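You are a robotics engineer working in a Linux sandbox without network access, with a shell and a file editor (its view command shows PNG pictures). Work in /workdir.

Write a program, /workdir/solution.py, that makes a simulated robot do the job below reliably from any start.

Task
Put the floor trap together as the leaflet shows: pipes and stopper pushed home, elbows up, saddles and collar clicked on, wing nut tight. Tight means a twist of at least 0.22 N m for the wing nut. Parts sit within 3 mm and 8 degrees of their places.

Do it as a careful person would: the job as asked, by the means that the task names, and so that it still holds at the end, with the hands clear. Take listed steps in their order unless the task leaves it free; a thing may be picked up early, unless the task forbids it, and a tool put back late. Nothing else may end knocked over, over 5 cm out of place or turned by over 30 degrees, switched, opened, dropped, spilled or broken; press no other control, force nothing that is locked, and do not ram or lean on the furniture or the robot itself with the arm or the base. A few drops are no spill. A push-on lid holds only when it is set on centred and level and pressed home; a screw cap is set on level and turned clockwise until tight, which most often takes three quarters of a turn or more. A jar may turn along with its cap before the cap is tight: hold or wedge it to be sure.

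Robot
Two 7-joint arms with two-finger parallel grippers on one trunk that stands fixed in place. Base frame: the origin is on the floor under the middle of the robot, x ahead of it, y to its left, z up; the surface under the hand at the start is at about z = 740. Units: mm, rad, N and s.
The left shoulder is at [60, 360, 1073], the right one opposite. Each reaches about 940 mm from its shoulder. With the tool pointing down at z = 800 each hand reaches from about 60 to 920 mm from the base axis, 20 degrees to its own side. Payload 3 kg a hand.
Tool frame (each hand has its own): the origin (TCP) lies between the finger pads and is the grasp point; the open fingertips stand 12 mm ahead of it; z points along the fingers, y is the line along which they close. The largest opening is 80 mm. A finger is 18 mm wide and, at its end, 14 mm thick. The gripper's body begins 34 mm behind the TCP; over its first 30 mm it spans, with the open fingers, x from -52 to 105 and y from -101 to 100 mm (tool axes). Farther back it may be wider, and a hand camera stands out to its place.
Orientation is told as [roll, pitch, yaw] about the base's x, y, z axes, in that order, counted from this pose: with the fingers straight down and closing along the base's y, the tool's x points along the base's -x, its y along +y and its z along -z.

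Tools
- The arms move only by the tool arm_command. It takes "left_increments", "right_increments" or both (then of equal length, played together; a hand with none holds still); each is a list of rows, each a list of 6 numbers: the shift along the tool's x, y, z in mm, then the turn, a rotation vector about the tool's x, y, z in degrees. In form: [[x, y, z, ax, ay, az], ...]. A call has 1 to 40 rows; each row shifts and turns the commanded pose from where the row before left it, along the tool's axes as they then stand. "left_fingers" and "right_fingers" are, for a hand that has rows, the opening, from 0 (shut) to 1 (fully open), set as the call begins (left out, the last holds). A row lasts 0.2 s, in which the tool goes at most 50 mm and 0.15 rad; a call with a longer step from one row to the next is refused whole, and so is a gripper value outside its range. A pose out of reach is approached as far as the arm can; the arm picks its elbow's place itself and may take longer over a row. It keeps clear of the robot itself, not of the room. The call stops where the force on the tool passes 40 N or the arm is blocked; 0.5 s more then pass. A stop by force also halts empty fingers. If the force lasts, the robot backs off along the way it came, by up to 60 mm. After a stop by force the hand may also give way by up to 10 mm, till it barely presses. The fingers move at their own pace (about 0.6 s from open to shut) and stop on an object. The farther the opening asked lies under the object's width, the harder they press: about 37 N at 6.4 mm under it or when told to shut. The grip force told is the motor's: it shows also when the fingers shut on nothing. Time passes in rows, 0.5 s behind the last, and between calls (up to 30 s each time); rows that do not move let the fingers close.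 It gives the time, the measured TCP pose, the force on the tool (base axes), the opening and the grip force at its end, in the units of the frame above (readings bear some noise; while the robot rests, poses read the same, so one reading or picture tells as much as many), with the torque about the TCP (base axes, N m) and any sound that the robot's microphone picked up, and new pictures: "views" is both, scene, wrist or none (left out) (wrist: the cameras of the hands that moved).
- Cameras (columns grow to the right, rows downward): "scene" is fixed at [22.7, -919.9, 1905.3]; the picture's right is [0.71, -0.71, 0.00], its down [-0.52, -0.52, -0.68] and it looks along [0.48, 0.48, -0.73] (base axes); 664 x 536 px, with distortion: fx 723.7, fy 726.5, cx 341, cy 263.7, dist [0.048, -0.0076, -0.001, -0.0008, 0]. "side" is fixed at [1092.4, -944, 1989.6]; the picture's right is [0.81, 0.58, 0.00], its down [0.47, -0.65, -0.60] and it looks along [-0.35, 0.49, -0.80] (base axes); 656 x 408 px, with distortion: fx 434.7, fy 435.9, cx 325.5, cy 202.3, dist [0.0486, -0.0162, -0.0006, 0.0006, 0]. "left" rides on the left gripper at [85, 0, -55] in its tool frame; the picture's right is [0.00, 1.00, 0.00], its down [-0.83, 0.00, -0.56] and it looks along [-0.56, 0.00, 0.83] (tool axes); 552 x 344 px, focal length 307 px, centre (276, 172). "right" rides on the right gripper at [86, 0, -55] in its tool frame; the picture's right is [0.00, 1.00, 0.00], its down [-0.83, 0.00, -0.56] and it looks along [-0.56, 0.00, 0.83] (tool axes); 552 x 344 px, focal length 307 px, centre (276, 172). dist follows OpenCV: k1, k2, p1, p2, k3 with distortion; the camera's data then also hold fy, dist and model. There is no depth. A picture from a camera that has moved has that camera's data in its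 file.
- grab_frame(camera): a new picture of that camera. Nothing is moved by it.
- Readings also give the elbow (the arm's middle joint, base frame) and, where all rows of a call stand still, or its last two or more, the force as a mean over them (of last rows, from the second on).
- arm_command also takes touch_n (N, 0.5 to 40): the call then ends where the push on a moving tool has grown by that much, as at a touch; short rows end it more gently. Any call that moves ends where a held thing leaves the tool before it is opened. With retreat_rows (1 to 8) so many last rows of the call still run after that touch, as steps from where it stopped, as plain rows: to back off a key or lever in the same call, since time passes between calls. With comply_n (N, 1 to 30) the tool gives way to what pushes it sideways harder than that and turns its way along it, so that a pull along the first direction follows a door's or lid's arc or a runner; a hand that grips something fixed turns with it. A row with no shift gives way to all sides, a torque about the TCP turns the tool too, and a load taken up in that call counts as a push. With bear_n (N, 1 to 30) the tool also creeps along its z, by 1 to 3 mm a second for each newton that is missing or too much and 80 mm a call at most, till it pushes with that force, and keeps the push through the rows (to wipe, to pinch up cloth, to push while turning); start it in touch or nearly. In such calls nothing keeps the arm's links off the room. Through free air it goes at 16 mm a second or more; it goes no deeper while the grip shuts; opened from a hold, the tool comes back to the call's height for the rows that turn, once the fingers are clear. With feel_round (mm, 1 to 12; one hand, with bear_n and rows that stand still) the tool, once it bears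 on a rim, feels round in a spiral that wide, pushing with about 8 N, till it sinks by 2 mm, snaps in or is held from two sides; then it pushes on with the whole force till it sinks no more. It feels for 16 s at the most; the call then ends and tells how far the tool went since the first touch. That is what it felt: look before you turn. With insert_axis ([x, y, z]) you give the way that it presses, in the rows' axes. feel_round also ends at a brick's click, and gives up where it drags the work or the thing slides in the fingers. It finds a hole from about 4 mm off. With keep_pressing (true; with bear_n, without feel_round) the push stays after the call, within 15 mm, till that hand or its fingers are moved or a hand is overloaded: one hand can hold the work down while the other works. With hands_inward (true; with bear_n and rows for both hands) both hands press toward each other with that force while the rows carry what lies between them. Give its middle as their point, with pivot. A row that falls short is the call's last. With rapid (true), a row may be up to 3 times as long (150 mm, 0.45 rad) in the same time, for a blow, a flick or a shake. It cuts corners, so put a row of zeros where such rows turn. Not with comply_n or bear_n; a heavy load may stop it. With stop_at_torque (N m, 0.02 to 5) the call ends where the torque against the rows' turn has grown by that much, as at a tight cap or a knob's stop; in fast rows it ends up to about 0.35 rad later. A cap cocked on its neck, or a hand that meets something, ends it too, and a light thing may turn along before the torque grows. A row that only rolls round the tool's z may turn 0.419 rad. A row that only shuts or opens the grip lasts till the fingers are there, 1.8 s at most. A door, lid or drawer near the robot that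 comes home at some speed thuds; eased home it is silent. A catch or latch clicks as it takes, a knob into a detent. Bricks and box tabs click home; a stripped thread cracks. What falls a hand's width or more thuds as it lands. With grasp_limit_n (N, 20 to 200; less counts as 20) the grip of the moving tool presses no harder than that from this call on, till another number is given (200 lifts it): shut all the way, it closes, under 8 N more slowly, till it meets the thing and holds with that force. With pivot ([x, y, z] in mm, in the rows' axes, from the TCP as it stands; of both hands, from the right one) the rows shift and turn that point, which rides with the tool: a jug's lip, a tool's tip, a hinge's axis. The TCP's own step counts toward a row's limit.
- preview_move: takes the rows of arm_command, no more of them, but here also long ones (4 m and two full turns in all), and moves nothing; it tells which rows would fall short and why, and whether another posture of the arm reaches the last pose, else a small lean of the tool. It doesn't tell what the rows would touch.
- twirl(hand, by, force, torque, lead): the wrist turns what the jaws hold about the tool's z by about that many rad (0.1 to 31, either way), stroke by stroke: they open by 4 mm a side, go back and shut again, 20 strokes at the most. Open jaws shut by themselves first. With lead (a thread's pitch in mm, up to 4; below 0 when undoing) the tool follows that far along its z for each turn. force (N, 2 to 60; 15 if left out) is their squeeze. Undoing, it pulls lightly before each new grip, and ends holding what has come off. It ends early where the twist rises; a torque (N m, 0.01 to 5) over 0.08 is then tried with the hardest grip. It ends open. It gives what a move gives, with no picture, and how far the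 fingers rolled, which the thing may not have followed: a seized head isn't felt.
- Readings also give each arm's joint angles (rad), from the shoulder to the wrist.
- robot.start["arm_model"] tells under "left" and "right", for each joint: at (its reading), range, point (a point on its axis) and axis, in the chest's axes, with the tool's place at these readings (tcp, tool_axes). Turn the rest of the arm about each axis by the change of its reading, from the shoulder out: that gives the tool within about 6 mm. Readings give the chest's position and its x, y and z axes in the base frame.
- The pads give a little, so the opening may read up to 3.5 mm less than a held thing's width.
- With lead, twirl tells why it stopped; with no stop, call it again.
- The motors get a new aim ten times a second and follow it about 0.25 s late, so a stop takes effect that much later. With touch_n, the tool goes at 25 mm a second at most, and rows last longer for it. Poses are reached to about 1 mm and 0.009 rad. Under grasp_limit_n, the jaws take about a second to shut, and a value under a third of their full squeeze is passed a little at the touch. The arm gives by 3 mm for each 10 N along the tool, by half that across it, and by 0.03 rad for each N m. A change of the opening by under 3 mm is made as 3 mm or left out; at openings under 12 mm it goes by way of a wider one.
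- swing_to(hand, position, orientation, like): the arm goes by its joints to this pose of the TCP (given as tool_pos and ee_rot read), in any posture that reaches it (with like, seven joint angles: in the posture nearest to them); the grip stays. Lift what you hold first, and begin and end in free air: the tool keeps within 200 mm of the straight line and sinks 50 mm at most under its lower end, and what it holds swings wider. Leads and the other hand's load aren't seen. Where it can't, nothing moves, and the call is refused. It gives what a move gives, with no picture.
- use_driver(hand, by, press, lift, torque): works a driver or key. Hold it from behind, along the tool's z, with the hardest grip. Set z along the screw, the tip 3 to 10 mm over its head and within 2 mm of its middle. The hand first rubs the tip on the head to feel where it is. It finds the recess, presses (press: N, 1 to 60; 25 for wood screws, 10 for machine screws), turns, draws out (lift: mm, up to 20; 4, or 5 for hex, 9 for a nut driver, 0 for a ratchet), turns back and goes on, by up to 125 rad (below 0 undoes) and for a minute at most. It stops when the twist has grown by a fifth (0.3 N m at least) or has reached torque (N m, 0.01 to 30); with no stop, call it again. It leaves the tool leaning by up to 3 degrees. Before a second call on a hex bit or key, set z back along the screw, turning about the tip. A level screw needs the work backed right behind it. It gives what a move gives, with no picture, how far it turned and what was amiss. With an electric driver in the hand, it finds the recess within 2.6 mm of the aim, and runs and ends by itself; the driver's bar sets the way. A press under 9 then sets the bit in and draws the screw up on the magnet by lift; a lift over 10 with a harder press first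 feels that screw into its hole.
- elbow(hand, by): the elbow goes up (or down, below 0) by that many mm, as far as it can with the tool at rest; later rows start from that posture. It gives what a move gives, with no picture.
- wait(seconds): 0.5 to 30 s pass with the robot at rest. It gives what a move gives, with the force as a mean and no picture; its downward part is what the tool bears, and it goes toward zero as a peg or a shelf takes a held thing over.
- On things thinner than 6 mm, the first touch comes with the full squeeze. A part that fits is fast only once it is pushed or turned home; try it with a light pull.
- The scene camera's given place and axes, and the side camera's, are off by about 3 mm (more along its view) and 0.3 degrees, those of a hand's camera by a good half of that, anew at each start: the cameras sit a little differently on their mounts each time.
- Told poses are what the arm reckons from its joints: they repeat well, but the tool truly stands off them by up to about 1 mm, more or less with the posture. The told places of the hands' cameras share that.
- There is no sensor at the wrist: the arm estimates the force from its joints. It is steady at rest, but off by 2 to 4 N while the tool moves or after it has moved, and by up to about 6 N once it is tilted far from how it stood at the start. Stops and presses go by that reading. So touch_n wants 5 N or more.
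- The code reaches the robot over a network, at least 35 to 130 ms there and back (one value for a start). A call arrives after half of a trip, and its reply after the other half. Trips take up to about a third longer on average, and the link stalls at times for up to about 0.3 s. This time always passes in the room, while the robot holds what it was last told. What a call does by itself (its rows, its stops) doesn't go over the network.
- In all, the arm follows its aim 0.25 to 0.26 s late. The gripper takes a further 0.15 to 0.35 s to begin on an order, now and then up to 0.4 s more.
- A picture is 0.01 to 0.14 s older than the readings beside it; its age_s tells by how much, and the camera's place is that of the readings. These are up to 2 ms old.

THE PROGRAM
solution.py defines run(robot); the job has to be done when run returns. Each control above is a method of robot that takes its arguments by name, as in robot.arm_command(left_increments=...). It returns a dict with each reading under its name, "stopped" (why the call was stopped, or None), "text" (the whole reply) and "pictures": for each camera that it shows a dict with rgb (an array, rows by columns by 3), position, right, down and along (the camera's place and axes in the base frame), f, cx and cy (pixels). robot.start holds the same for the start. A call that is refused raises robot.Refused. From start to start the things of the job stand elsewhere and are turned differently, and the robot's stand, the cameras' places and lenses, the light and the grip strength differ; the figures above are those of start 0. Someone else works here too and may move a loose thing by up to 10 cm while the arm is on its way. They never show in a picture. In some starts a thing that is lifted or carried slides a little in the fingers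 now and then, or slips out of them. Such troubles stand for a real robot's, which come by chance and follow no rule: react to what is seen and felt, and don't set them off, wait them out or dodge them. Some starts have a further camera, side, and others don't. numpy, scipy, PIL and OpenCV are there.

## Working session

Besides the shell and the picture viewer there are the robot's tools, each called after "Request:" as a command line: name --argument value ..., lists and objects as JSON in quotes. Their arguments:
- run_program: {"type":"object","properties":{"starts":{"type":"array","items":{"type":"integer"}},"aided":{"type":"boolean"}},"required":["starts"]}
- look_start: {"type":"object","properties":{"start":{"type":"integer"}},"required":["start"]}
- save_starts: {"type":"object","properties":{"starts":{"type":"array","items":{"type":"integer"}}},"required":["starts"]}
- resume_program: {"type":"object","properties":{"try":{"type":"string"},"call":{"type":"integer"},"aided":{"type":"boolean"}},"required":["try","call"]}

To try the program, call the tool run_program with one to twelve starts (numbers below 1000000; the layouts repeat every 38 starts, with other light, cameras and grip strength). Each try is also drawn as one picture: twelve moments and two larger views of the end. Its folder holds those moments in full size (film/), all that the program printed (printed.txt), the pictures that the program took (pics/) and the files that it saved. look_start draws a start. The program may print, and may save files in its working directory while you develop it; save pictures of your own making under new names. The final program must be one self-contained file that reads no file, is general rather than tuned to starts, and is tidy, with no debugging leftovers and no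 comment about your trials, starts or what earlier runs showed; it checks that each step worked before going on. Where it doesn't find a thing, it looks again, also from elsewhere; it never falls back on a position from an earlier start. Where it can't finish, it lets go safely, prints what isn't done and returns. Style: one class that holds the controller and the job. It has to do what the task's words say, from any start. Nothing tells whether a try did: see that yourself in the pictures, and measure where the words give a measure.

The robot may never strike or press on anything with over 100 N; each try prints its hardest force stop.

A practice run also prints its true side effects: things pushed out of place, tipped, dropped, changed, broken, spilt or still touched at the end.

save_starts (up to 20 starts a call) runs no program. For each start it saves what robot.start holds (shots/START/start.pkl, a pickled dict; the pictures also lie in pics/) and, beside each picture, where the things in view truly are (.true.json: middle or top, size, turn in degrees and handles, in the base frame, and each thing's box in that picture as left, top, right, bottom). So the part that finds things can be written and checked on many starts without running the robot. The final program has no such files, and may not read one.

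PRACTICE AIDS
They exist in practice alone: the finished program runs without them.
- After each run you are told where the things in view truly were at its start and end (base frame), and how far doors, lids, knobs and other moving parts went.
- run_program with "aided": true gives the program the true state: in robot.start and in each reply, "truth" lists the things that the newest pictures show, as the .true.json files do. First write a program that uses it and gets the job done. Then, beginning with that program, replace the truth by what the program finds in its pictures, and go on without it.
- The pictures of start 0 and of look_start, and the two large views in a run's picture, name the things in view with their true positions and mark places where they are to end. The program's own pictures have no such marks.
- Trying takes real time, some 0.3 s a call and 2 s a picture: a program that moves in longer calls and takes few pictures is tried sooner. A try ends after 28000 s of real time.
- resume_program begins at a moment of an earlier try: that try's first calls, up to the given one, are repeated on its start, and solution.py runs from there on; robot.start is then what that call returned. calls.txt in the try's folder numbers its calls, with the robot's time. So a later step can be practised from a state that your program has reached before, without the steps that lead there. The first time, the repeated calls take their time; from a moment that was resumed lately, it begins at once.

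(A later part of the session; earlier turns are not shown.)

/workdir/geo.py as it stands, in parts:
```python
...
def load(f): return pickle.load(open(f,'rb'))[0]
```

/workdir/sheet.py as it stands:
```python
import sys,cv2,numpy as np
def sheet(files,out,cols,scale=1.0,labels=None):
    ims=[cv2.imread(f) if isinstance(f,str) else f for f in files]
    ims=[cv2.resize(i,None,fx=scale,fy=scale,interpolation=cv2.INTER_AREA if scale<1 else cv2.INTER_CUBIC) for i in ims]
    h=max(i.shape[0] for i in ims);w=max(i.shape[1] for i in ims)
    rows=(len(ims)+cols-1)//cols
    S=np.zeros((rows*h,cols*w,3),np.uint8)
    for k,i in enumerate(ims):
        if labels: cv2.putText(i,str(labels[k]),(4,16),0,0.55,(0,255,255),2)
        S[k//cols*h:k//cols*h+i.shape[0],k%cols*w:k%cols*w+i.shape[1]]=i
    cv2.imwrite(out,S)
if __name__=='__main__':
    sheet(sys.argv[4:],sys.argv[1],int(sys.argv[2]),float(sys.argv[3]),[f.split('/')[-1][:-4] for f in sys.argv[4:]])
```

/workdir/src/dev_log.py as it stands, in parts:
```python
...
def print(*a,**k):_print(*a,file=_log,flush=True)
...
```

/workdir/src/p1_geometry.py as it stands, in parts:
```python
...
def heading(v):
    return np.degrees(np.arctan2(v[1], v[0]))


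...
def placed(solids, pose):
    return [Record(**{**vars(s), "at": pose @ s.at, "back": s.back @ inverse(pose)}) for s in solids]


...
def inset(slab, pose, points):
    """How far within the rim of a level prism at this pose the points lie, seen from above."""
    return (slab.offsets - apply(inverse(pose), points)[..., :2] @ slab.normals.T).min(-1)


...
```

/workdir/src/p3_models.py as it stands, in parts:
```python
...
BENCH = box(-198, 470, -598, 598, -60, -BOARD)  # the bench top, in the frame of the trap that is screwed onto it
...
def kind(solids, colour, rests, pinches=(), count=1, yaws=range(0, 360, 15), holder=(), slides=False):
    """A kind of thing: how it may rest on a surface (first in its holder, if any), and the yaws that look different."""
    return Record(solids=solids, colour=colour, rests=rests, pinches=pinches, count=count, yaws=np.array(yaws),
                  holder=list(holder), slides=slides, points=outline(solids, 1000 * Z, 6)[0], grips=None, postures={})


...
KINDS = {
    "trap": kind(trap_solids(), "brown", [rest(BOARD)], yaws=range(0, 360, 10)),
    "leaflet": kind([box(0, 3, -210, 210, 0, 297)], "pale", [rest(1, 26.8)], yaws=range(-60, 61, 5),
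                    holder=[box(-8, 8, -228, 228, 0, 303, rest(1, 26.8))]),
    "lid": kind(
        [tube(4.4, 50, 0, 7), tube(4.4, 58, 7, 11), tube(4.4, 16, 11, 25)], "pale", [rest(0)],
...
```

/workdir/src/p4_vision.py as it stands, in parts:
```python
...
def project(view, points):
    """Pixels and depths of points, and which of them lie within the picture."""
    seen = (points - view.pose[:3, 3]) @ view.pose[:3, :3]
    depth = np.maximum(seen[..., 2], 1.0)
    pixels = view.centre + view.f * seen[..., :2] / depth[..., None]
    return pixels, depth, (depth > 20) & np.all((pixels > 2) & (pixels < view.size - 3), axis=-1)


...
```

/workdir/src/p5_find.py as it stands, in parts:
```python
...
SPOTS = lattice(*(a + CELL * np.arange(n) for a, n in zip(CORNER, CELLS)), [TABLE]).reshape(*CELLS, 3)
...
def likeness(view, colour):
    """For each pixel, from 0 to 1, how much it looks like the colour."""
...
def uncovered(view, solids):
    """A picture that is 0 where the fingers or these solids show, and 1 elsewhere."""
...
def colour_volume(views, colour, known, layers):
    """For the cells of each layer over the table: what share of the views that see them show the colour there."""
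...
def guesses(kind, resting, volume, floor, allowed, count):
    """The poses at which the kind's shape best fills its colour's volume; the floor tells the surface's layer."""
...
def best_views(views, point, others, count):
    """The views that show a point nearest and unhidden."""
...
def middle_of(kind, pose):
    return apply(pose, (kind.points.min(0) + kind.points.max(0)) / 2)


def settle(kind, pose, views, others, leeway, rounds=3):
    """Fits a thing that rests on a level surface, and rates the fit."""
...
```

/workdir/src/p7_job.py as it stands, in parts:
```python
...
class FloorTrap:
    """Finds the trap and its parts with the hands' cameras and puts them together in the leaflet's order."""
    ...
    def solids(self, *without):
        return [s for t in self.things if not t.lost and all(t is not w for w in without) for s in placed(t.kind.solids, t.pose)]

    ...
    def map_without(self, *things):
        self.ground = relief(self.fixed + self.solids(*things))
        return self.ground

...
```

```bash
cd /workdir; export OMP_NUM_THREADS=1; cat >> lab.py <<'E'
class _U(pickle.Unpickler):
    def persistent_load(self,n):return KINDS[n]
def load_views(f):
    V,things,trap=_U(open('/workdir/runs/'+f,'rb')).load()
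    for v in V:
        v.rgb=v.rgb.astype(np.float32)+12;v.slopes=[cv2.Sobel(v.rgb,-1,dx,1-dx,scale=0.125) for dx in (1,0)]
    return V,things,trap
def load_state(f):
    s=FloorTrap.__new__(FloorTrap);vars(s).update(_U(open('/workdir/runs/'+f,'rb')).load());s.chains=[a.chain for a in s.arms];s.map_without();return s
E
cat > t21.py <<'E'
from lab import *
V,things,trap=load_views(sys.argv[1]);n=sys.argv[2];k=KINDS[n];p=np.array([float(a) for a in sys.argv[3].split(',')])
known=placed(KINDS['trap'].solids[1:],trap)+[s for t in things if not t.lost for s in placed(t.kind.solids,t.pose)]
print([(t.name[:3],None if t.pose is None else middle_of(t.kind,t.pose).round().tolist(),t.lost) for t in things if t.name==n])
floor=2*(inset(KINDS['trap'].solids[0],trap,SPOTS)>0);allowed=inset(BENCH,trap,SPOTS)>0
vol=colour_volume(V,k.colour,known,16)
G=sorted([g for r in k.rests for g in guesses(k,r,vol,floor,allowed,7)],key=lambda g:-g[0])[:10]
for sc,P in G:
    f=settle(k,P,V,known,4,2);print('%.2f'%sc,middle_of(k,P).round(),P[2,:3].round(1),'%.0f'%heading(P[:3,1]),'-> %.2f %.2f'%(f.quality,f.score))
ims=[]
for v in best_views(V,p,known,4):
    px,d,_=project(v,p);h=70*v.f/d;sc=150/h;M=np.array([[-sc,0,150+sc*px[0]],[0,-sc,150+sc*px[1]]])
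    ims.append(np.vstack([cv2.warpAffine(im,M,(300,300)) for im in (np.clip(v.rgb-12,0,255).astype(np.uint8)[...,::-1].copy(),cv2.cvtColor((likeness(v,k.colour)*uncovered(v,known)*255).astype(np.uint8),cv2.COLOR_GRAY2BGR))]))
cv2.imwrite('tmp/a.png',np.hstack(ims))
E
python3 t21.py 022_start4/views_454.pkl saddle 660,346,765
```

```text
[('sad', [731.0, -554.0, 748.0], False), ('sad', [611.0, 258.0, 830.0], True), ('sad', [677.0, -178.0, 784.0], False)]
0.39 [920.  99. 748.] [-1.  0. -0.] -105 -> 0.17 0.22
0.37 [924. 103. 748.] [-1.  0. -0.] -0 -> 0.05 0.08
0.36 [880. 132. 769.] [0. 0. 1.] 135 -> 0.08 0.09
0.36 [907. 112. 748.] [-1.  0. -0.] -90 -> 0.06 0.09
0.35 [632. 364. 769.] [0. 0. 1.] 150 -> 0.11 0.22
0.35 [911. 112. 748.] [-1.  0. -0.] 15 -> 0.07 0.10
0.34 [905.  80. 748.] [-1.  0. -0.] 90 -> 0.15 0.23
0.34 [904.  89. 748.] [-1.  0. -0.] 180 -> 0.13 0.18
0.33 [915.  64. 748.] [-1.  0. -0.] 165 -> 0.03 0.03
0.32 [680. 324. 769.] [0. 0. 1.] -45 -> 0.11 0.16
```

View /workdir/tmp/a.png

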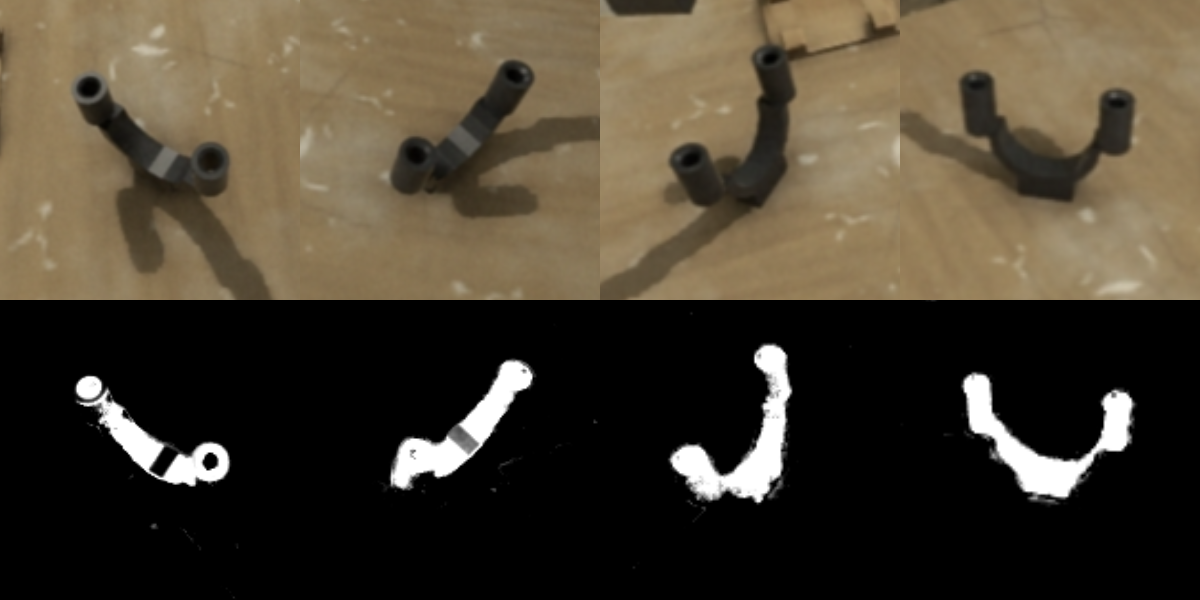

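```bash
cd /workdir; ls; wc -l src/*.py; cat build.sh sub.py ev.sh; cat src/p1_geometry.py src/p2_arm.py
```

```text
ba.py
base.py
build.sh
crop.py
dev.py
ev.sh
exp.py
geo.py
kin.py
lab.py
last.sh
m_grip.py
m_parts.py
m_trap.py
m_trap2.py
m_trap3.py
m_x.py
meas.py
mon.sh
pics
runs
sheet.py
shots
solution.py
src
start0
sub.py
t1.py
t10.py
t11.py
t12.py
t13.py
t14.py
t15.py
t16.py
t17.py
t18.py
t19.py
t2.py
t20.py
t21.py
t3.py
t4.py
t5.py
t6.py
t7.py
t8.py
t9.py
tmp
truth.py
   22 src/dev_feel.py
   23 src/dev_inspect.py
   86 src/dev_log.py
  156 src/p1_geometry.py
   56 src/p2_arm.py
  130 src/p3_models.py
  153 src/p4_vision.py
  167 src/p5_find.py
  218 src/p6_plan.py
  531 src/p7_job.py
 1542 total
#!/bin/bash
# build.sh [resume_run call] ; STOP=name
cd /workdir; cat src/p[1-7]*.py src/dev_log.py > solution.py
if [ -n "$1" ]; then echo "RESUME=('$1',$2)" >> solution.py; else echo "RESUME=None" >> solution.py; fi
echo "STOP='$STOP'" >> solution.py; python3 -c "import ast;ast.parse(open('solution.py').read())"
def sub(f,a,b):
    f='/workdir/src/'+{1:'p1_geometry',2:'p2_arm',3:'p3_models',4:'p4_vision',5:'p5_find',6:'p6_plan',7:'p7_job',0:'dev_log'}[f]+'.py'
    s=open(f).read();assert s.count(a)==1,(f,s.count(a),a);open(f,'w').write(s.replace(a,b))
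#!/bin/bash
# ev.sh run : the notable events of a run
for d in "$@"; do echo "== $d"; grep -E "Trying|While|may not|Not done|put together|Traceback|Error|find_lost|LOST|REFUSED|passed its limit|leant|thud|crack|left the|end pics|blocked|slid|fell" runs/$d/log.txt | sed 's/F\[[^]]*\] T[-0-9.]* //; s/(the readings.*//' | cut -c1-${W:-150} | uniq -c | sed 's/^ *1 //' | head -${N:-25}; done
from types import SimpleNamespace as Record

import cv2
import numpy as np
from scipy.spatial.transform import Rotation

# ---------------------------------------------------------------- poses (4 x 4, mm and degrees)

X, Y, Z = np.eye(3)


def shift(x=0.0, y=0.0, z=0.0):
    pose = np.eye(4)
    pose[:3, 3] = x, y, z
    return pose


def turn(axis, degrees):
    pose = np.eye(4)
    pose[:3, :3] = cv2.Rodrigues(np.radians(degrees) * np.asarray(axis, float))[0]
    return pose


def nudge(six):
    """The pose of a shift followed by a rotation vector."""
    return shift(*six[:3]) @ turn(six[3:], 1.0)


def inverse(pose):
    back = np.eye(4)
    back[:3, :3] = pose[:3, :3].T
    back[:3, 3] = -pose[:3, :3].T @ pose[:3, 3]
    return back


def difference(a, b):
    """The shift and rotation vector, in the axes of a, that lead from a to b."""
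    step = inverse(a) @ b
    return np.r_[step[:3, 3], Rotation.from_matrix(step[:3, :3]).as_rotvec(degrees=True)]


def apply(pose, points):
    return points @ pose[:3, :3].T + pose[:3, 3]


def norm(v):
    return np.sqrt(np.sum(np.square(v), axis=-1))


def unit(v):
    return v / np.maximum(norm(v), 1e-9)[..., None]


def angle(a, b):
    return np.degrees(np.arccos(np.clip(unit(a) @ unit(b), -1, 1)))


def heading(v):
    return np.degrees(np.arctan2(v[1], v[0]))


def lattice(*axes):
    return np.stack(np.meshgrid(*axes, indexing="ij"), -1).reshape(-1, len(axes))


# ---------------------------------------------------------------- solids, extruded along their own z

def tube(inner, outer, low, high, at=np.eye(4)):
    return Record(at=at, back=inverse(at), low=low, high=high, inner=inner, outer=outer, corners=None)


def prism(corners, low, high, at=np.eye(4)):
    """A convex prism; the corners run counter-clockwise."""
    corners = np.array(corners, float)
    sides = unit(np.roll(corners, -1, 0) - corners)
    normals = np.c_[sides[:, 1], -sides[:, 0]]
    return Record(at=at, back=inverse(at), low=low, high=high, corners=corners,
                  normals=normals, offsets=np.sum(normals * corners, 1))


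def box(x0, x1, y0, y1, low, high, at=np.eye(4)):
    return prism([(x0, y0), (x1, y0), (x1, y1), (x0, y1)], low, high, at)


def placed(solids, pose):
    return [Record(**{**vars(s), "at": pose @ s.at, "back": s.back @ inverse(pose)}) for s in solids]


def distance(solids, points):
    """The distance of each point from the nearest solid, negative inside; never too large."""
    nearest = np.full(len(points), np.inf)
    for s in solids:
        p = apply(s.back, points)
        along = np.maximum(s.low - p[:, 2], p[:, 2] - s.high)
        if s.corners is None:
            radius = np.hypot(p[:, 0], p[:, 1])
            across = np.maximum(radius - s.outer, s.inner - radius) if s.inner else radius - s.outer
        else:
            across = (p[:, :2] @ s.normals.T - s.offsets).max(1)
        outside = np.hypot(np.maximum(along, 0), np.maximum(across, 0))
        nearest = np.minimum(nearest, outside + np.minimum(np.maximum(along, across), 0))
    return nearest


def inset(slab, pose, points):
    """How far within the rim of a level prism at this pose the points lie, seen from above."""
    return (slab.offsets - apply(inverse(pose), points)[..., :2] @ slab.normals.T).min(-1)


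def first_hit(solids, eye, rays, shrink=0.0):
    """How many ray lengths from the eye each ray first meets a solid."""
    nearest = np.full(len(rays), np.inf)
    for s in solids:
        o, d = apply(s.back, eye), rays @ s.at[:3, :3] + 1e-9
        ends = (s.low + shrink - o[2]) / d[:, 2], (s.high - shrink - o[2]) / d[:, 2]
        enter, leave = np.maximum(np.minimum(*ends), 0), np.maximum(*ends)
        if s.corners is None:
            a, b, c = d[:, 0] ** 2 + d[:, 1] ** 2, d[:, :2] @ o[:2], o[:2] @ o[:2]
            half = np.sqrt(np.maximum(b * b - a * (c - (s.outer - shrink) ** 2), 0))
            enter, leave = np.maximum(enter, (-b - half) / a), np.minimum(leave, (-b + half) / a)
            if s.inner:
                half = np.sqrt(np.maximum(b * b - a * (c - (s.inner + shrink) ** 2), 0))
                enter = np.where(np.abs(enter * a + b) < half, (-b + half) / a, enter)
        else:
            rate = d[:, :2] @ s.normals.T + 1e-12
            cross = (s.offsets - shrink - s.normals @ o[:2]) / rate
            enter = np.maximum(enter, np.where(rate < 0, cross, 0).max(1))
            leave = np.minimum(leave, np.where(rate > 0, cross, np.inf).min(1))
        nearest = np.where(enter < leave, np.minimum(nearest, enter), nearest)
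    return nearest


def outline(solids, eye, spacing):
    """Points and tangents along the edges and the limbs that the solids show to an eye."""
    points, tangents = [], []
    for s in solids:
        lines, own, ways = [], [], []
        if s.corners is None:
            for radius in filter(None, (s.inner, s.outer)):
                a = np.linspace(0, 2 * np.pi, max(8, int(2 * np.pi * radius / spacing)), endpoint=False)
                for z in (s.low, s.high):
                    own.append(np.c_[radius * np.cos(a), radius * np.sin(a), 0 * a + z])
                    ways.append(np.c_[-np.sin(a), np.cos(a), 0 * a])
            o = apply(s.back, eye)
            a = np.arctan2(o[1], o[0]) + np.array([1, -1]) * np.arccos(min(1, s.outer / (norm(o[:2]) + 1e-9)))
            posts = s.outer * np.c_[np.cos(a), np.sin(a)]
        else:
            posts = s.corners
            lines = [((*a, z), (*b, z)) for a, b in zip(posts, np.roll(posts, -1, 0)) for z in (s.low, s.high)]
        for a, b in np.array(lines + [((*p, s.low), (*p, s.high)) for p in posts]):
            count = int(norm(b - a) / spacing + 0.3)
            own.append(a + np.outer((np.arange(count) + 0.5) / max(count, 1), b - a))
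            ways.append(np.tile(unit(b - a), (count, 1)))
        points.append(apply(s.at, np.vstack(own)))
        tangents.append(np.vstack(ways) @ s.at[:3, :3].T)
    return np.vstack(points), np.vstack(tangents)


# ---------------------------------------------------------------- the arm and the hand

DOWN = np.diag([-1.0, 1.0, -1.0, 1.0])  # the tool with its fingers straight down
PAD = 4.0  # the middle of the pads lies this far ahead of the TCP
CAMERA = shift(85, 0, -55) @ turn(Y, -34) @ turn(Z, 90)  # the hand's camera, about, in the tool's frame


def arm_chain(start, hand):
    model, chest = start["arm_model"][hand], np.eye(4)
    chest[:3, :3], chest[:3, 3] = np.transpose(start["chest axes"]), start["chest position"]
    tool = shift(*model["tcp"])
    tool[:3, :3] = Rotation.from_matrix(np.transpose(model["tool_axes"])).as_matrix()
    return Record(at=np.array(model["at"]), limits=np.array(model["range"]), tool=chest @ tool,
                  points=apply(chest, np.array(model["point"])), axes=unit(np.array(model["axis"])) @ chest[:3, :3].T)


def forward(chain, joints):
    """For rows of joint angles: the tool's poses, and a point on each joint's axis and that axis."""
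    count = len(joints)
    vectors = (joints - chain.at)[:, :, None] * chain.axes
    turns = Rotation.from_rotvec(vectors.reshape(-1, 3)).as_matrix().reshape(count, 7, 3, 3)
    steps = np.tile(np.eye(4), (count, 7, 1, 1))
    steps[..., :3, :3], steps[..., :3, 3] = turns, chain.points - np.einsum("nkij,kj->nki", turns, chain.points)
    for k in range(1, 7):
        steps[:, k] = steps[:, k - 1] @ steps[:, k]
    points = np.einsum("nkij,kj->nki", steps[..., :3, :3], chain.points) + steps[..., :3, 3]
    return steps[:, 6] @ chain.tool, points, np.einsum("nkij,kj->nki", steps[..., :3, :3], chain.axes)


def postures(chain, tools):
    """Joint angles, with the elbow up, for each of the tool's poses, and whether they reach it with room to spare."""
    tools = np.asarray(tools)
    joints = np.tile([0.0, 0.5, 0.0, 1.7, 0.0, 0.9, 0.0], (len(tools), 1))
    away = tools[:, :3, 3] - 150 * tools[:, :3, 2] - chain.points[0]
    joints[:, 0] = np.arctan2(away[:, 1], away[:, 0]) * np.sign(chain.axes[0, 2])
    straighten = np.array([0, 0, 1.0, 0, 0.3, 0, 0])
    for step in range(16):
        now, points, axes = forward(chain, joints)
        twist = Rotation.from_matrix(tools[:, :3, :3] @ now[:, :3, :3].transpose(0, 2, 1))
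        if step == 0:
            quaternion = twist.as_quat()
            joints[:, 6] = 2 * np.arctan2(np.sum(quaternion[:, :3] * axes[:, 6], 1), quaternion[:, 3])
            continue
        error = np.c_[(tools[:, :3, 3] - now[:, :3, 3]) / 300, twist.as_rotvec()]
        jacobian = np.concatenate([np.cross(axes, now[:, None, :3, 3] - points) / 300, axes], 2)
        pull = straighten * 0.02 * 0.6 ** step
        damping = pull + (0.02 * 0.6 ** step + 0.1 * norm(error) ** 2)[:, None]
        normal = jacobian @ jacobian.transpose(0, 2, 1) + damping[:, None] * np.eye(7)
        joints += np.linalg.solve(normal, jacobian @ error[..., None] - (pull * joints)[..., None])[..., 0]
        joints[:, 3] = np.maximum(joints[:, 3], 0.53)
    middle = chain.limits[6].mean()
    joints[:, 6] = (joints[:, 6] - middle + np.pi) % (2 * np.pi) - np.pi + middle
    spare = np.minimum(joints - chain.limits[:, 0], chain.limits[:, 1] - joints).min(1)
    return joints, (norm(error) < 3e-3) & (spare > 0.1) & (joints[:, 3] > 0.58)
```

```bash
cd /workdir; cat src/p3_models.py src/p4_vision.py
```

```text
# ---------------------------------------------------------------- the things of the job

TABLE, BOARD = 740.0, 12.0  # the table's height, and the thickness of the trap's board
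LYING = turn(Y, 90)  # puts a solid's z along x
ACROSS = np.array([[0, 0, 1, 0], [1, 0, 0, 0], [0, 1, 0, 0], [0, 0, 0, 1.0]])  # a profile in y and z
BENCH = box(-198, 470, -598, 598, -60, -BOARD)  # the bench top, in the frame of the trap that is screwed onto it
INLETS, BLANK = (-72, 72, -144), 144  # where the sockets point


def trap_solids():
    """The origin lies on the board, under the rod; the outlet's socket points along x."""
    solids = [box(-164.5, 104.5, -194.4, 194.4, -BOARD, 0), tube(51.6, 55, 0, 105), tube(0, 4, 0, 169.8),
              tube(27.3, 29, 50, 85, shift(z=62) @ LYING)]
    solids += [tube(22.3, 24, 50, 81, turn(Z, a) @ shift(z=25) @ LYING) for a in (*INLETS, BLANK)]
    for foot in (turn(Z, a) @ shift(103, y) for a in INLETS for y in (31, -31)):
        solids += [tube(0, 8, 0, 3, foot), tube(0, 3.2, 3, 21, foot)]
    return solids


def saddle_solids():
    a = np.radians(np.linspace(0, 180, 9))
    arch = [prism([(r * np.cos(k), 22 + r * np.sin(k)) for r, k in ((21.2, u), (26.5, u), (26.5, v), (21.2, v))],
                  -7, 7, ACROSS) for u, v in zip(a, a[1:])]
    return arch + [box(-6.8, 6.8, -13.8, 13.8, 45, 57.6)] + [tube(5, 7.8, 0, 24, shift(y=y)) for y in (31, -31)]


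def octagon(radius):
    a = np.radians(22.5 + 45 * np.arange(8))
    return radius / np.cos(np.pi / 8) * np.c_[np.cos(a), np.sin(a)]


def finger_solids(width):
    """Both fingers, in the tool's frame."""
    near = width / 2
    tip = [(near, -8), (near + 14, -8), (near + 13, 12), (near, 12)]
    root = [(near + 4, -34), (near + 25, -34), (near + 24, -22), (near + 14, -8), (near + 2, -8)]
    return [prism(profile, -half, half, turn(Z, a) @ ACROSS) for a in (0, 180) for profile, half in ((tip, 9), (root, 10.5))]


def rest(height, pitch=0.0, roll=0.0):
    return shift(z=height) @ turn(Y, pitch) @ turn(X, roll)


def pinch(frame, width, cost=0.0, gap=6.0):
    """A place where the pads can take a part: at the frame's origin, closing along its y."""
    return Record(frame=frame, width=width, cost=cost, opening=min(80.0, width + 2 * gap))


def kind(solids, colour, rests, pinches=(), count=1, yaws=range(0, 360, 15), holder=(), slides=False):
    """A kind of thing: how it may rest on a surface (first in its holder, if any), and the yaws that look different."""
    return Record(solids=solids, colour=colour, rests=rests, pinches=pinches, count=count, yaws=np.array(yaws),
                  holder=list(holder), slides=slides, points=outline(solids, 1000 * Z, 6)[0], grips=None, postures={})


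WING = [(7, 3.2), (17.2, 5.5), (21.7, 17.9), (14.2, 21.1), (7, 11.4)]
KINDS = {
    "trap": kind(trap_solids(), "brown", [rest(BOARD)], yaws=range(0, 360, 10)),
    "leaflet": kind([box(0, 3, -210, 210, 0, 297)], "pale", [rest(1, 26.8)], yaws=range(-60, 61, 5),
                    holder=[box(-8, 8, -228, 228, 0, 303, rest(1, 26.8))]),
    "lid": kind(
        [tube(4.4, 50, 0, 7), tube(4.4, 58, 7, 11), tube(4.4, 16, 11, 25)], "pale", [rest(0)],
        [pinch(turn(Z, a) @ shift(z=z), 32, (z - 21) / 5, 9) for a in range(0, 180, 30) for z in (21, 23.5)], yaws=[0]),
    "branch": kind(
        [tube(16.8, 20, -97.5, -31.5, LYING), tube(0, 23.5, -31.5, 0, LYING), tube(21.7, 23.5, -10, 52),
         tube(0, 15, -19, -10), box(-17, 17, -17, 17, -25, -19.3)], "pale", [rest(25, -3.3)],
        [pinch(shift(z=z) @ turn(Z, a), 47, (z - 19) / 12 + abs(a) / 30) for z in (19, 31, 43) for a in (0, 30, -30, 90)]
        + [pinch(shift(-52), 40, 1.0)], count=3, yaws=range(0, 360, 10)),
    "outlet": kind(
        [tube(21.8, 25, -50, 26, LYING), tube(25.1, 28.5, 26, 50, LYING)], "pale", [rest(31.3, -1.7), rest(27.3, -2.6)],
        [pinch(shift(x) @ turn(X, roll), width, cost, gap)
         for x, width, cost in ((-34, 50, 1), (-18, 50, 0.4), (-2, 50, 0), (12, 50, 0.2), (38, 57, 0.6))
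         for roll, gap in ((0, 6), (0, 15), (15, 11), (-15, 11))], holder=[box(-48, 32, -33, 33, 0, 14)]),
    "stopper": kind(
        [tube(0, 20, -21.5, -3.4, LYING), prism(octagon(22.7), -3.4, 21.5, LYING)], "pale", [rest(22.7)],
        [pinch(shift(x, 0, z), 45.4, (x - 10) / 15 + z / 10) for x in (10, 13.5, 17) for z in (0, 6)]
        + [pinch(shift(z=z) @ turn(Z, 90), 43, 1.0) for z in (3, 15)]),
    "collar": kind(
        [tube(55.4, 58.8, 0, 8), tube(51.6, 58.8, 8, 38)], "grey", [rest(0)],
        [pinch(turn(Z, a) @ shift(0, 54, z), 9.6, (z - 31) / 10) for a in range(0, 360, 20) for z in (31, 35)], yaws=[0]),
    "baffle": kind(
        [box(-2, 2, -42, 42, 0, 69.5), box(-2, 2, -16, 16, 69.5, 86)], "blue", [rest(4.2, 2.1)],
        [pinch(shift(z=80.5), 32), pinch(shift(z=82.5), 32, 0.5)], holder=[box(-18, 18, -50, 50, 0, 21)]),
    "bung": kind(
        [tube(0, 17, 0, 3), tube(0, 19.8, 2.6, 14), tube(0, 23.5, 14, 17), box(-14.7, 14.7, -5.8, 5.8, 17, 32.6)], "red", [rest(0)],
        [pinch(shift(z=z) @ turn(Z, a), width, (z - 27) / 10 + a / 200) for z in (27, 30.5) for a, width in ((0, 12), (90, 30))]
        + [pinch(shift(z=15.5) @ turn(Z, a), 47, 1.5) for a in range(0, 180, 15)],
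        count=3, yaws=range(0, 180, 15), slides=True),
    "saddle": kind(
        saddle_solids(), "black", [rest(8.3, 91), rest(0)],
        [pinch(shift(x, 0, z), 28, abs(x) / 10 + (z - 53) / 10) for x in (0, 5, -5) for z in (53, 56)]
        + [pinch(shift(-5, y, 8), 15.6, 1) for y in (31, -31)] + [pinch(shift(-5, 0, 49.5) @ turn(X, 90), 17, 1)]
        + [pinch(shift(-5, 0, 22) @ turn(X, a) @ shift(y=23), 7.5, 1.5) for a in (32, 148)],
        count=3, slides=True),
    "nut": kind(
        [tube(4.15, 9, 0, 12)] + [prism(WING, -2, 2, turn(Z, a) @ turn(X, 90)) for a in (0, 180)], "brass", [rest(0)],
        [pinch(shift(z=z), 18, (z - 11) / 3 + (8 - gap) / 4, gap) for z in (11, 13.5) for gap in (8, 4)]
        + [pinch(shift(z=17) @ turn(Z, 90), 43, 3)], yaws=range(0, 180, 15), slides=True),
}


def goal(name, seats, way, depth, finish, lean=50):
    """Where a part goes: the poses that count as its place, each with a cost, and the last stretch of its way there."""
    return Record(kind=KINDS[name], name=name, seats=np.array([seat for seat, _ in seats]), costs=[cost for _, cost in seats],
                  way=way, depth=depth, finish=finish, lean=lean)


def upright(name, place, step, depth, finish, lean=50):
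    return goal(name, [(place @ turn(Z, a), 0) for a in range(0, 360, step)], -Z, depth, finish, lean)


def socket(name, bearing, radius, height, depth, rolls=(0,)):
    place = turn(Z, bearing) @ shift(radius, 0, height)
    return goal(name, [(place @ turn(X, roll), abs(roll) / 60) for roll in rolls], -place[:3, 0], depth, "snap")


def leaflet_steps():
    """The goals in the leaflet's order, in the trap's frame."""
    return [
        upright("baffle", shift(24, 0, 56), 180, 49, "slide"),
        socket("outlet", 0, 109, 62, 26, range(-40, 41, 10)),
        socket("stopper", BLANK, 80.5, 25, 22, (0, 15, -15)),
        *(socket("branch", a, 156.5, 25.6, 22) for a in INLETS),
        *(upright("saddle", turn(Z, a) @ shift(103, 0, 3), 180, 20, "snap") for a in INLETS),
        *(upright("bung", turn(Z, a) @ shift(156.5, 0, 63) @ turn(Z, 90 - a), 180, 14, "rest") for a in INLETS),
        upright("collar", shift(z=97), 20, 8, "press"),
        upright("lid", shift(z=128), 30, 42, "rest"),
        upright("nut", shift(z=161), 30, 9, "screw", lean=1),
    ]


# ---------------------------------------------------------------- fitting models to the edges in pictures

def make_view(picture, tool, width):
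    told = np.eye(4)
    told[:3] = np.transpose([picture[name] for name in ("right", "down", "along", "position")])
    told[:3, :3] = Rotation.from_matrix(told[:3, :3]).as_matrix()
    rgb = cv2.GaussianBlur(np.asarray(picture["rgb"], np.float32), (0, 0), 0.7) + 12
    return Record(tool=tool, told=told, pose=told, f=picture["f"], centre=np.array([picture["cx"], picture["cy"]]) - 0.5,
                  size=np.array(rgb.shape[1::-1]), rgb=rgb, likeness={}, fingers=placed(finger_solids(width), tool),
                  slopes=[cv2.Sobel(rgb, -1, dx, 1 - dx, scale=0.125) for dx in (1, 0)])


def project(view, points):
    """Pixels and depths of points, and which of them lie within the picture."""
    seen = (points - view.pose[:3, 3]) @ view.pose[:3, :3]
    depth = np.maximum(seen[..., 2], 1.0)
    pixels = view.centre + view.f * seen[..., :2] / depth[..., None]
    return pixels, depth, (depth > 20) & np.all((pixels > 2) & (pixels < view.size - 3), axis=-1)


def sample(image, pixels):
    pixels = pixels.astype(np.float32)
    return cv2.remap(image, pixels[..., 0], pixels[..., 1], cv2.INTER_LINEAR, borderMode=cv2.BORDER_REPLICATE)


def visible_edges(view, solids, others):
    """The model's edge points that a view shows: each with its pixel, its outward normal there, and a weight."""
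    eye = view.pose[:3, 3]
    away = np.median([norm(s.at[:3, 3] - eye) for s in solids])
    points, tangents = outline(solids, eye, np.clip(4 * away / view.f, 1.2, 5))
    inside = project(view, points)[2]
    points, tangents = points[inside], tangents[inside]
    rays = points - eye
    sides, length = unit(np.cross(rays, tangents)), norm(rays)
    one, other = (first_hit(solids, eye, rays + k * sides) for k in (0.7, -0.7))
    sides[other > one] *= -1
    beyond = np.maximum(one, other) * length - length
    free = (first_hit(others, eye, rays, -1.0) * length > length - 4) & (first_hit(view.fingers, eye, rays, -1.5) > 1)
    creased = np.abs(one + other - 2) * length > 0.45
    keep = free & creased & (beyond > -1.5) & (norm(np.cross(unit(rays), tangents)) > 0.25)
    points, tangents, sides = points[keep], tangents[keep], sides[keep]
    pixels, depth, _ = project(view, points)
    normals = unit(project(view, points + 0.1 * tangents)[0] - pixels)[:, ::-1] * [1, -1]
    gain = 10 * np.sum((project(view, points + 0.1 * sides)[0] - pixels) * normals, 1, keepdims=True)
    _, patch, crowd = np.unique(pixels // 3 @ (1, 1000), return_inverse=True, return_counts=True)
    rim = beyond[keep] > 5
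    return Record(points=points, pixels=pixels, normals=normals * np.sign(gain), rates=sides * np.abs(gain), rim=rim,
                  weights=np.where(rim, 1.0, 0.35) / crowd[patch], slack=np.hypot(0.6, 0.25 * view.f / depth))


def edge_peaks(view, edges, steps):
    """Across each edge point, at these offsets in pixels: how clear an edge peaks there, and exactly where."""
    at = edges.pixels[:, None] + edges.normals[:, None] * steps[:, None]
    dx, dy = (sample(slope, at) for slope in view.slopes)
    nx, ny = edges.normals.T[:, :, None, None]
    across, along = norm(dx * nx + dy * ny), norm(dy * nx - dx * ny)
    before, after = np.roll(across, 1, 1), np.roll(across, -1, 1)
    strength = (across - 1.5 * along) / sample(view.rgb, at).mean(2) - 0.008
    strength = np.maximum(strength, 0) * (across >= before) * (across > after)
    strength[:, [0, -1]] = 0
    offset = 0.5 * (after - before) / np.maximum(2 * across - before - after, 1e-6)
    return strength / (strength + 0.03), steps + np.clip(offset, -0.5, 0.5) * (steps[1] - steps[0])


def best_offsets(clarity, places, rates, weights, slack, prior, generator):
    """The motion, in standard deviations, that brings most edge points onto peaks: by annealed random search."""
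    count, middle = rates.shape[1], places.shape[1] // 2
    mean, spread = np.zeros(count), np.eye(count) * 1.2
    rows = np.arange(len(rates))[:, None] * places.shape[1]
    for stage in range(6):
        tolerance = max(1.0, 0.22 * np.median(norm(rates @ spread))) / 0.7
        blurred = clarity.astype(np.float32)
        for _ in range(3):
            wider = cv2.GaussianBlur(clarity.astype(np.float32), (0, 1), tolerance, borderType=cv2.BORDER_CONSTANT)
            blurred = np.minimum(wider * tolerance * 2.5, cv2.dilate(blurred, np.ones((1, 2 * int(tolerance) + 1))))
        tries = mean + generator.standard_normal((900 if stage == 0 else 300, count)) @ spread.T
        tries[0], tries[1] = mean, 0
        columns = np.clip(rates @ tries.T / 0.7 + middle + 0.5, 0, 2 * middle).astype(int)
        scores = weights @ blurred.ravel()[rows + columns] / weights.sum() - prior * np.sum((tries - 0) ** 2, 1)
        best = tries[np.argsort(-scores)[:20]]
        mean = best[0]
        spread = np.linalg.cholesky((best - mean).T @ (best - mean) / 20 + 0.05 * spread @ spread.T)
    return mean


def fit(solids, pose, frame, leeway, views, others=(), rounds=3):
    """Moves a model, by about so many mm and degrees in a frame's axes, till its edges lie on those in the views."""
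    leeway = np.array(leeway, float)
    free, total, generator = leeway > 0, np.zeros(6), np.random.default_rng(0)
    result = Record(pose=pose, quality=0.0, seen=0.0, moved=total, information=np.zeros((6, 6)))
    for stage in range(rounds):
        model = placed(solids, result.pose)
        sights = [(view, visible_edges(view, model, others)) for view in views]
        sights = [(view, edges) for view, edges in sights if len(edges.points) > 3]
        if not sights:
            result.quality = 0.0
            break
        points, push, weights, slack = (np.concatenate([getattr(edges, name) for _, edges in sights])
                                        for name in ("points", "rates", "weights", "slack"))
        twist = np.radians(np.cross(points - frame[:3, 3] - frame[:3, :3] @ total[:3], push))
        full = np.c_[push @ frame[:3, :3], twist @ frame[:3, :3]]
        rates, scale = (full * leeway)[:, free], (1.0, 0.25, 0.0)[min(stage, 2)]
        steps = 0.7 * np.arange(-(reach := int(np.clip(3.5 * scale * norm(rates).max(), 7, 90))), reach + 1)
        clarity, places = map(np.vstack, zip(*(edge_peaks(view, edges, steps) for view, edges in sights)))
        step = np.zeros(free.sum())
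        if scale:
            few = slice(None, None, 1 + len(rates) // 350)
            step = scale * best_offsets(clarity[few], places[few], scale * rates[few], weights[few], slack[few],
                                        0.004 * scale ** 2, generator)
        for width in (1.6, 1.3, 1.0, 1.0):
            gaps = places - (rates @ step)[:, None]
            support = clarity * np.exp(-0.5 * (gaps / (width * slack[:, None])) ** 2)
            pick = np.arange(len(gaps)), support.argmax(1)
            trust = weights * support[pick] / slack ** 2 * min(0.3, 60 / len(rates))
            normal = (rates.T * trust) @ rates + np.eye(len(step))
            step += np.linalg.solve(normal, rates.T @ (trust * gaps[pick]) - step - total[free] / leeway[free])
        total[free] += step * leeway[free]
        result = Record(pose=frame @ nudge(total) @ inverse(frame) @ pose, quality=weights @ support[pick] / weights.sum(),
                        seen=weights.sum(), moved=total, information=(full.T * trust) @ full)
    return result


def calibrate(views, trap, others=()):
    """From one hand's views of the trap: how its camera truly sits on its mount, and where the trap stands."""
    mount, doubt = np.zeros(6), np.array([3, 3, 3, 0.2, 0.2, 0.2, 9, 9, 0.5, 0.02, 0.02, 3])
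    for leeway in ([4, 4, 4, 0.4, 0.4, 1.0], [1.5, 1.5, 1.5, 0.4, 0.4, 0.5]):
        frame = trap @ shift(z=40)
        normal = np.diag(doubt ** -2.0)
        pull = -normal @ np.r_[mount, 0, 0, trap[2, 3] - TABLE - BOARD, 0, 0, 0]
        for view in views:
            view.pose = view.told @ nudge(mount)
            found = fit(KINDS["trap"].solids, trap, frame, leeway, [view], others)
            if found.quality > 0.25 and found.seen > 300:
                camera = inverse(frame) @ view.pose
                effect = np.transpose([difference(np.eye(4), camera @ nudge(e) @ inverse(camera)) for e in np.eye(6) / 100])
                rates = np.c_[-100 * effect, np.eye(6)]
                noise = np.linalg.inv(found.information + 0.01 * np.eye(6)) + np.diag([0.25] * 3 + [0.05] * 3) ** 2
                normal += rates.T @ np.linalg.solve(noise, rates)
                pull += rates.T @ np.linalg.solve(noise, found.moved)
        step = np.linalg.solve(normal, pull)
        mount, trap = mount + step[:6], trap @ shift(*step[6:9]) @ turn(Z, step[11])
    for view in views:
        view.pose = view.told @ nudge(mount)
    return mount, trap


def pad_offset(views):
    """How far the open fingers truly stand from the told TCP, in the tool's axes."""
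    pads = [box(-9.4, 9.4, *sorted((k * 40.5, k * 48.7)), -4.8, 9.1) for k in (1, -1)]
    riding = [Record(**{**vars(view), "pose": inverse(view.tool) @ view.pose, "fingers": []}) for view in views]
    return fit(pads, np.eye(4), np.eye(4), [1.2, 1.2, 1.2, 0, 0, 0], riding).pose
```

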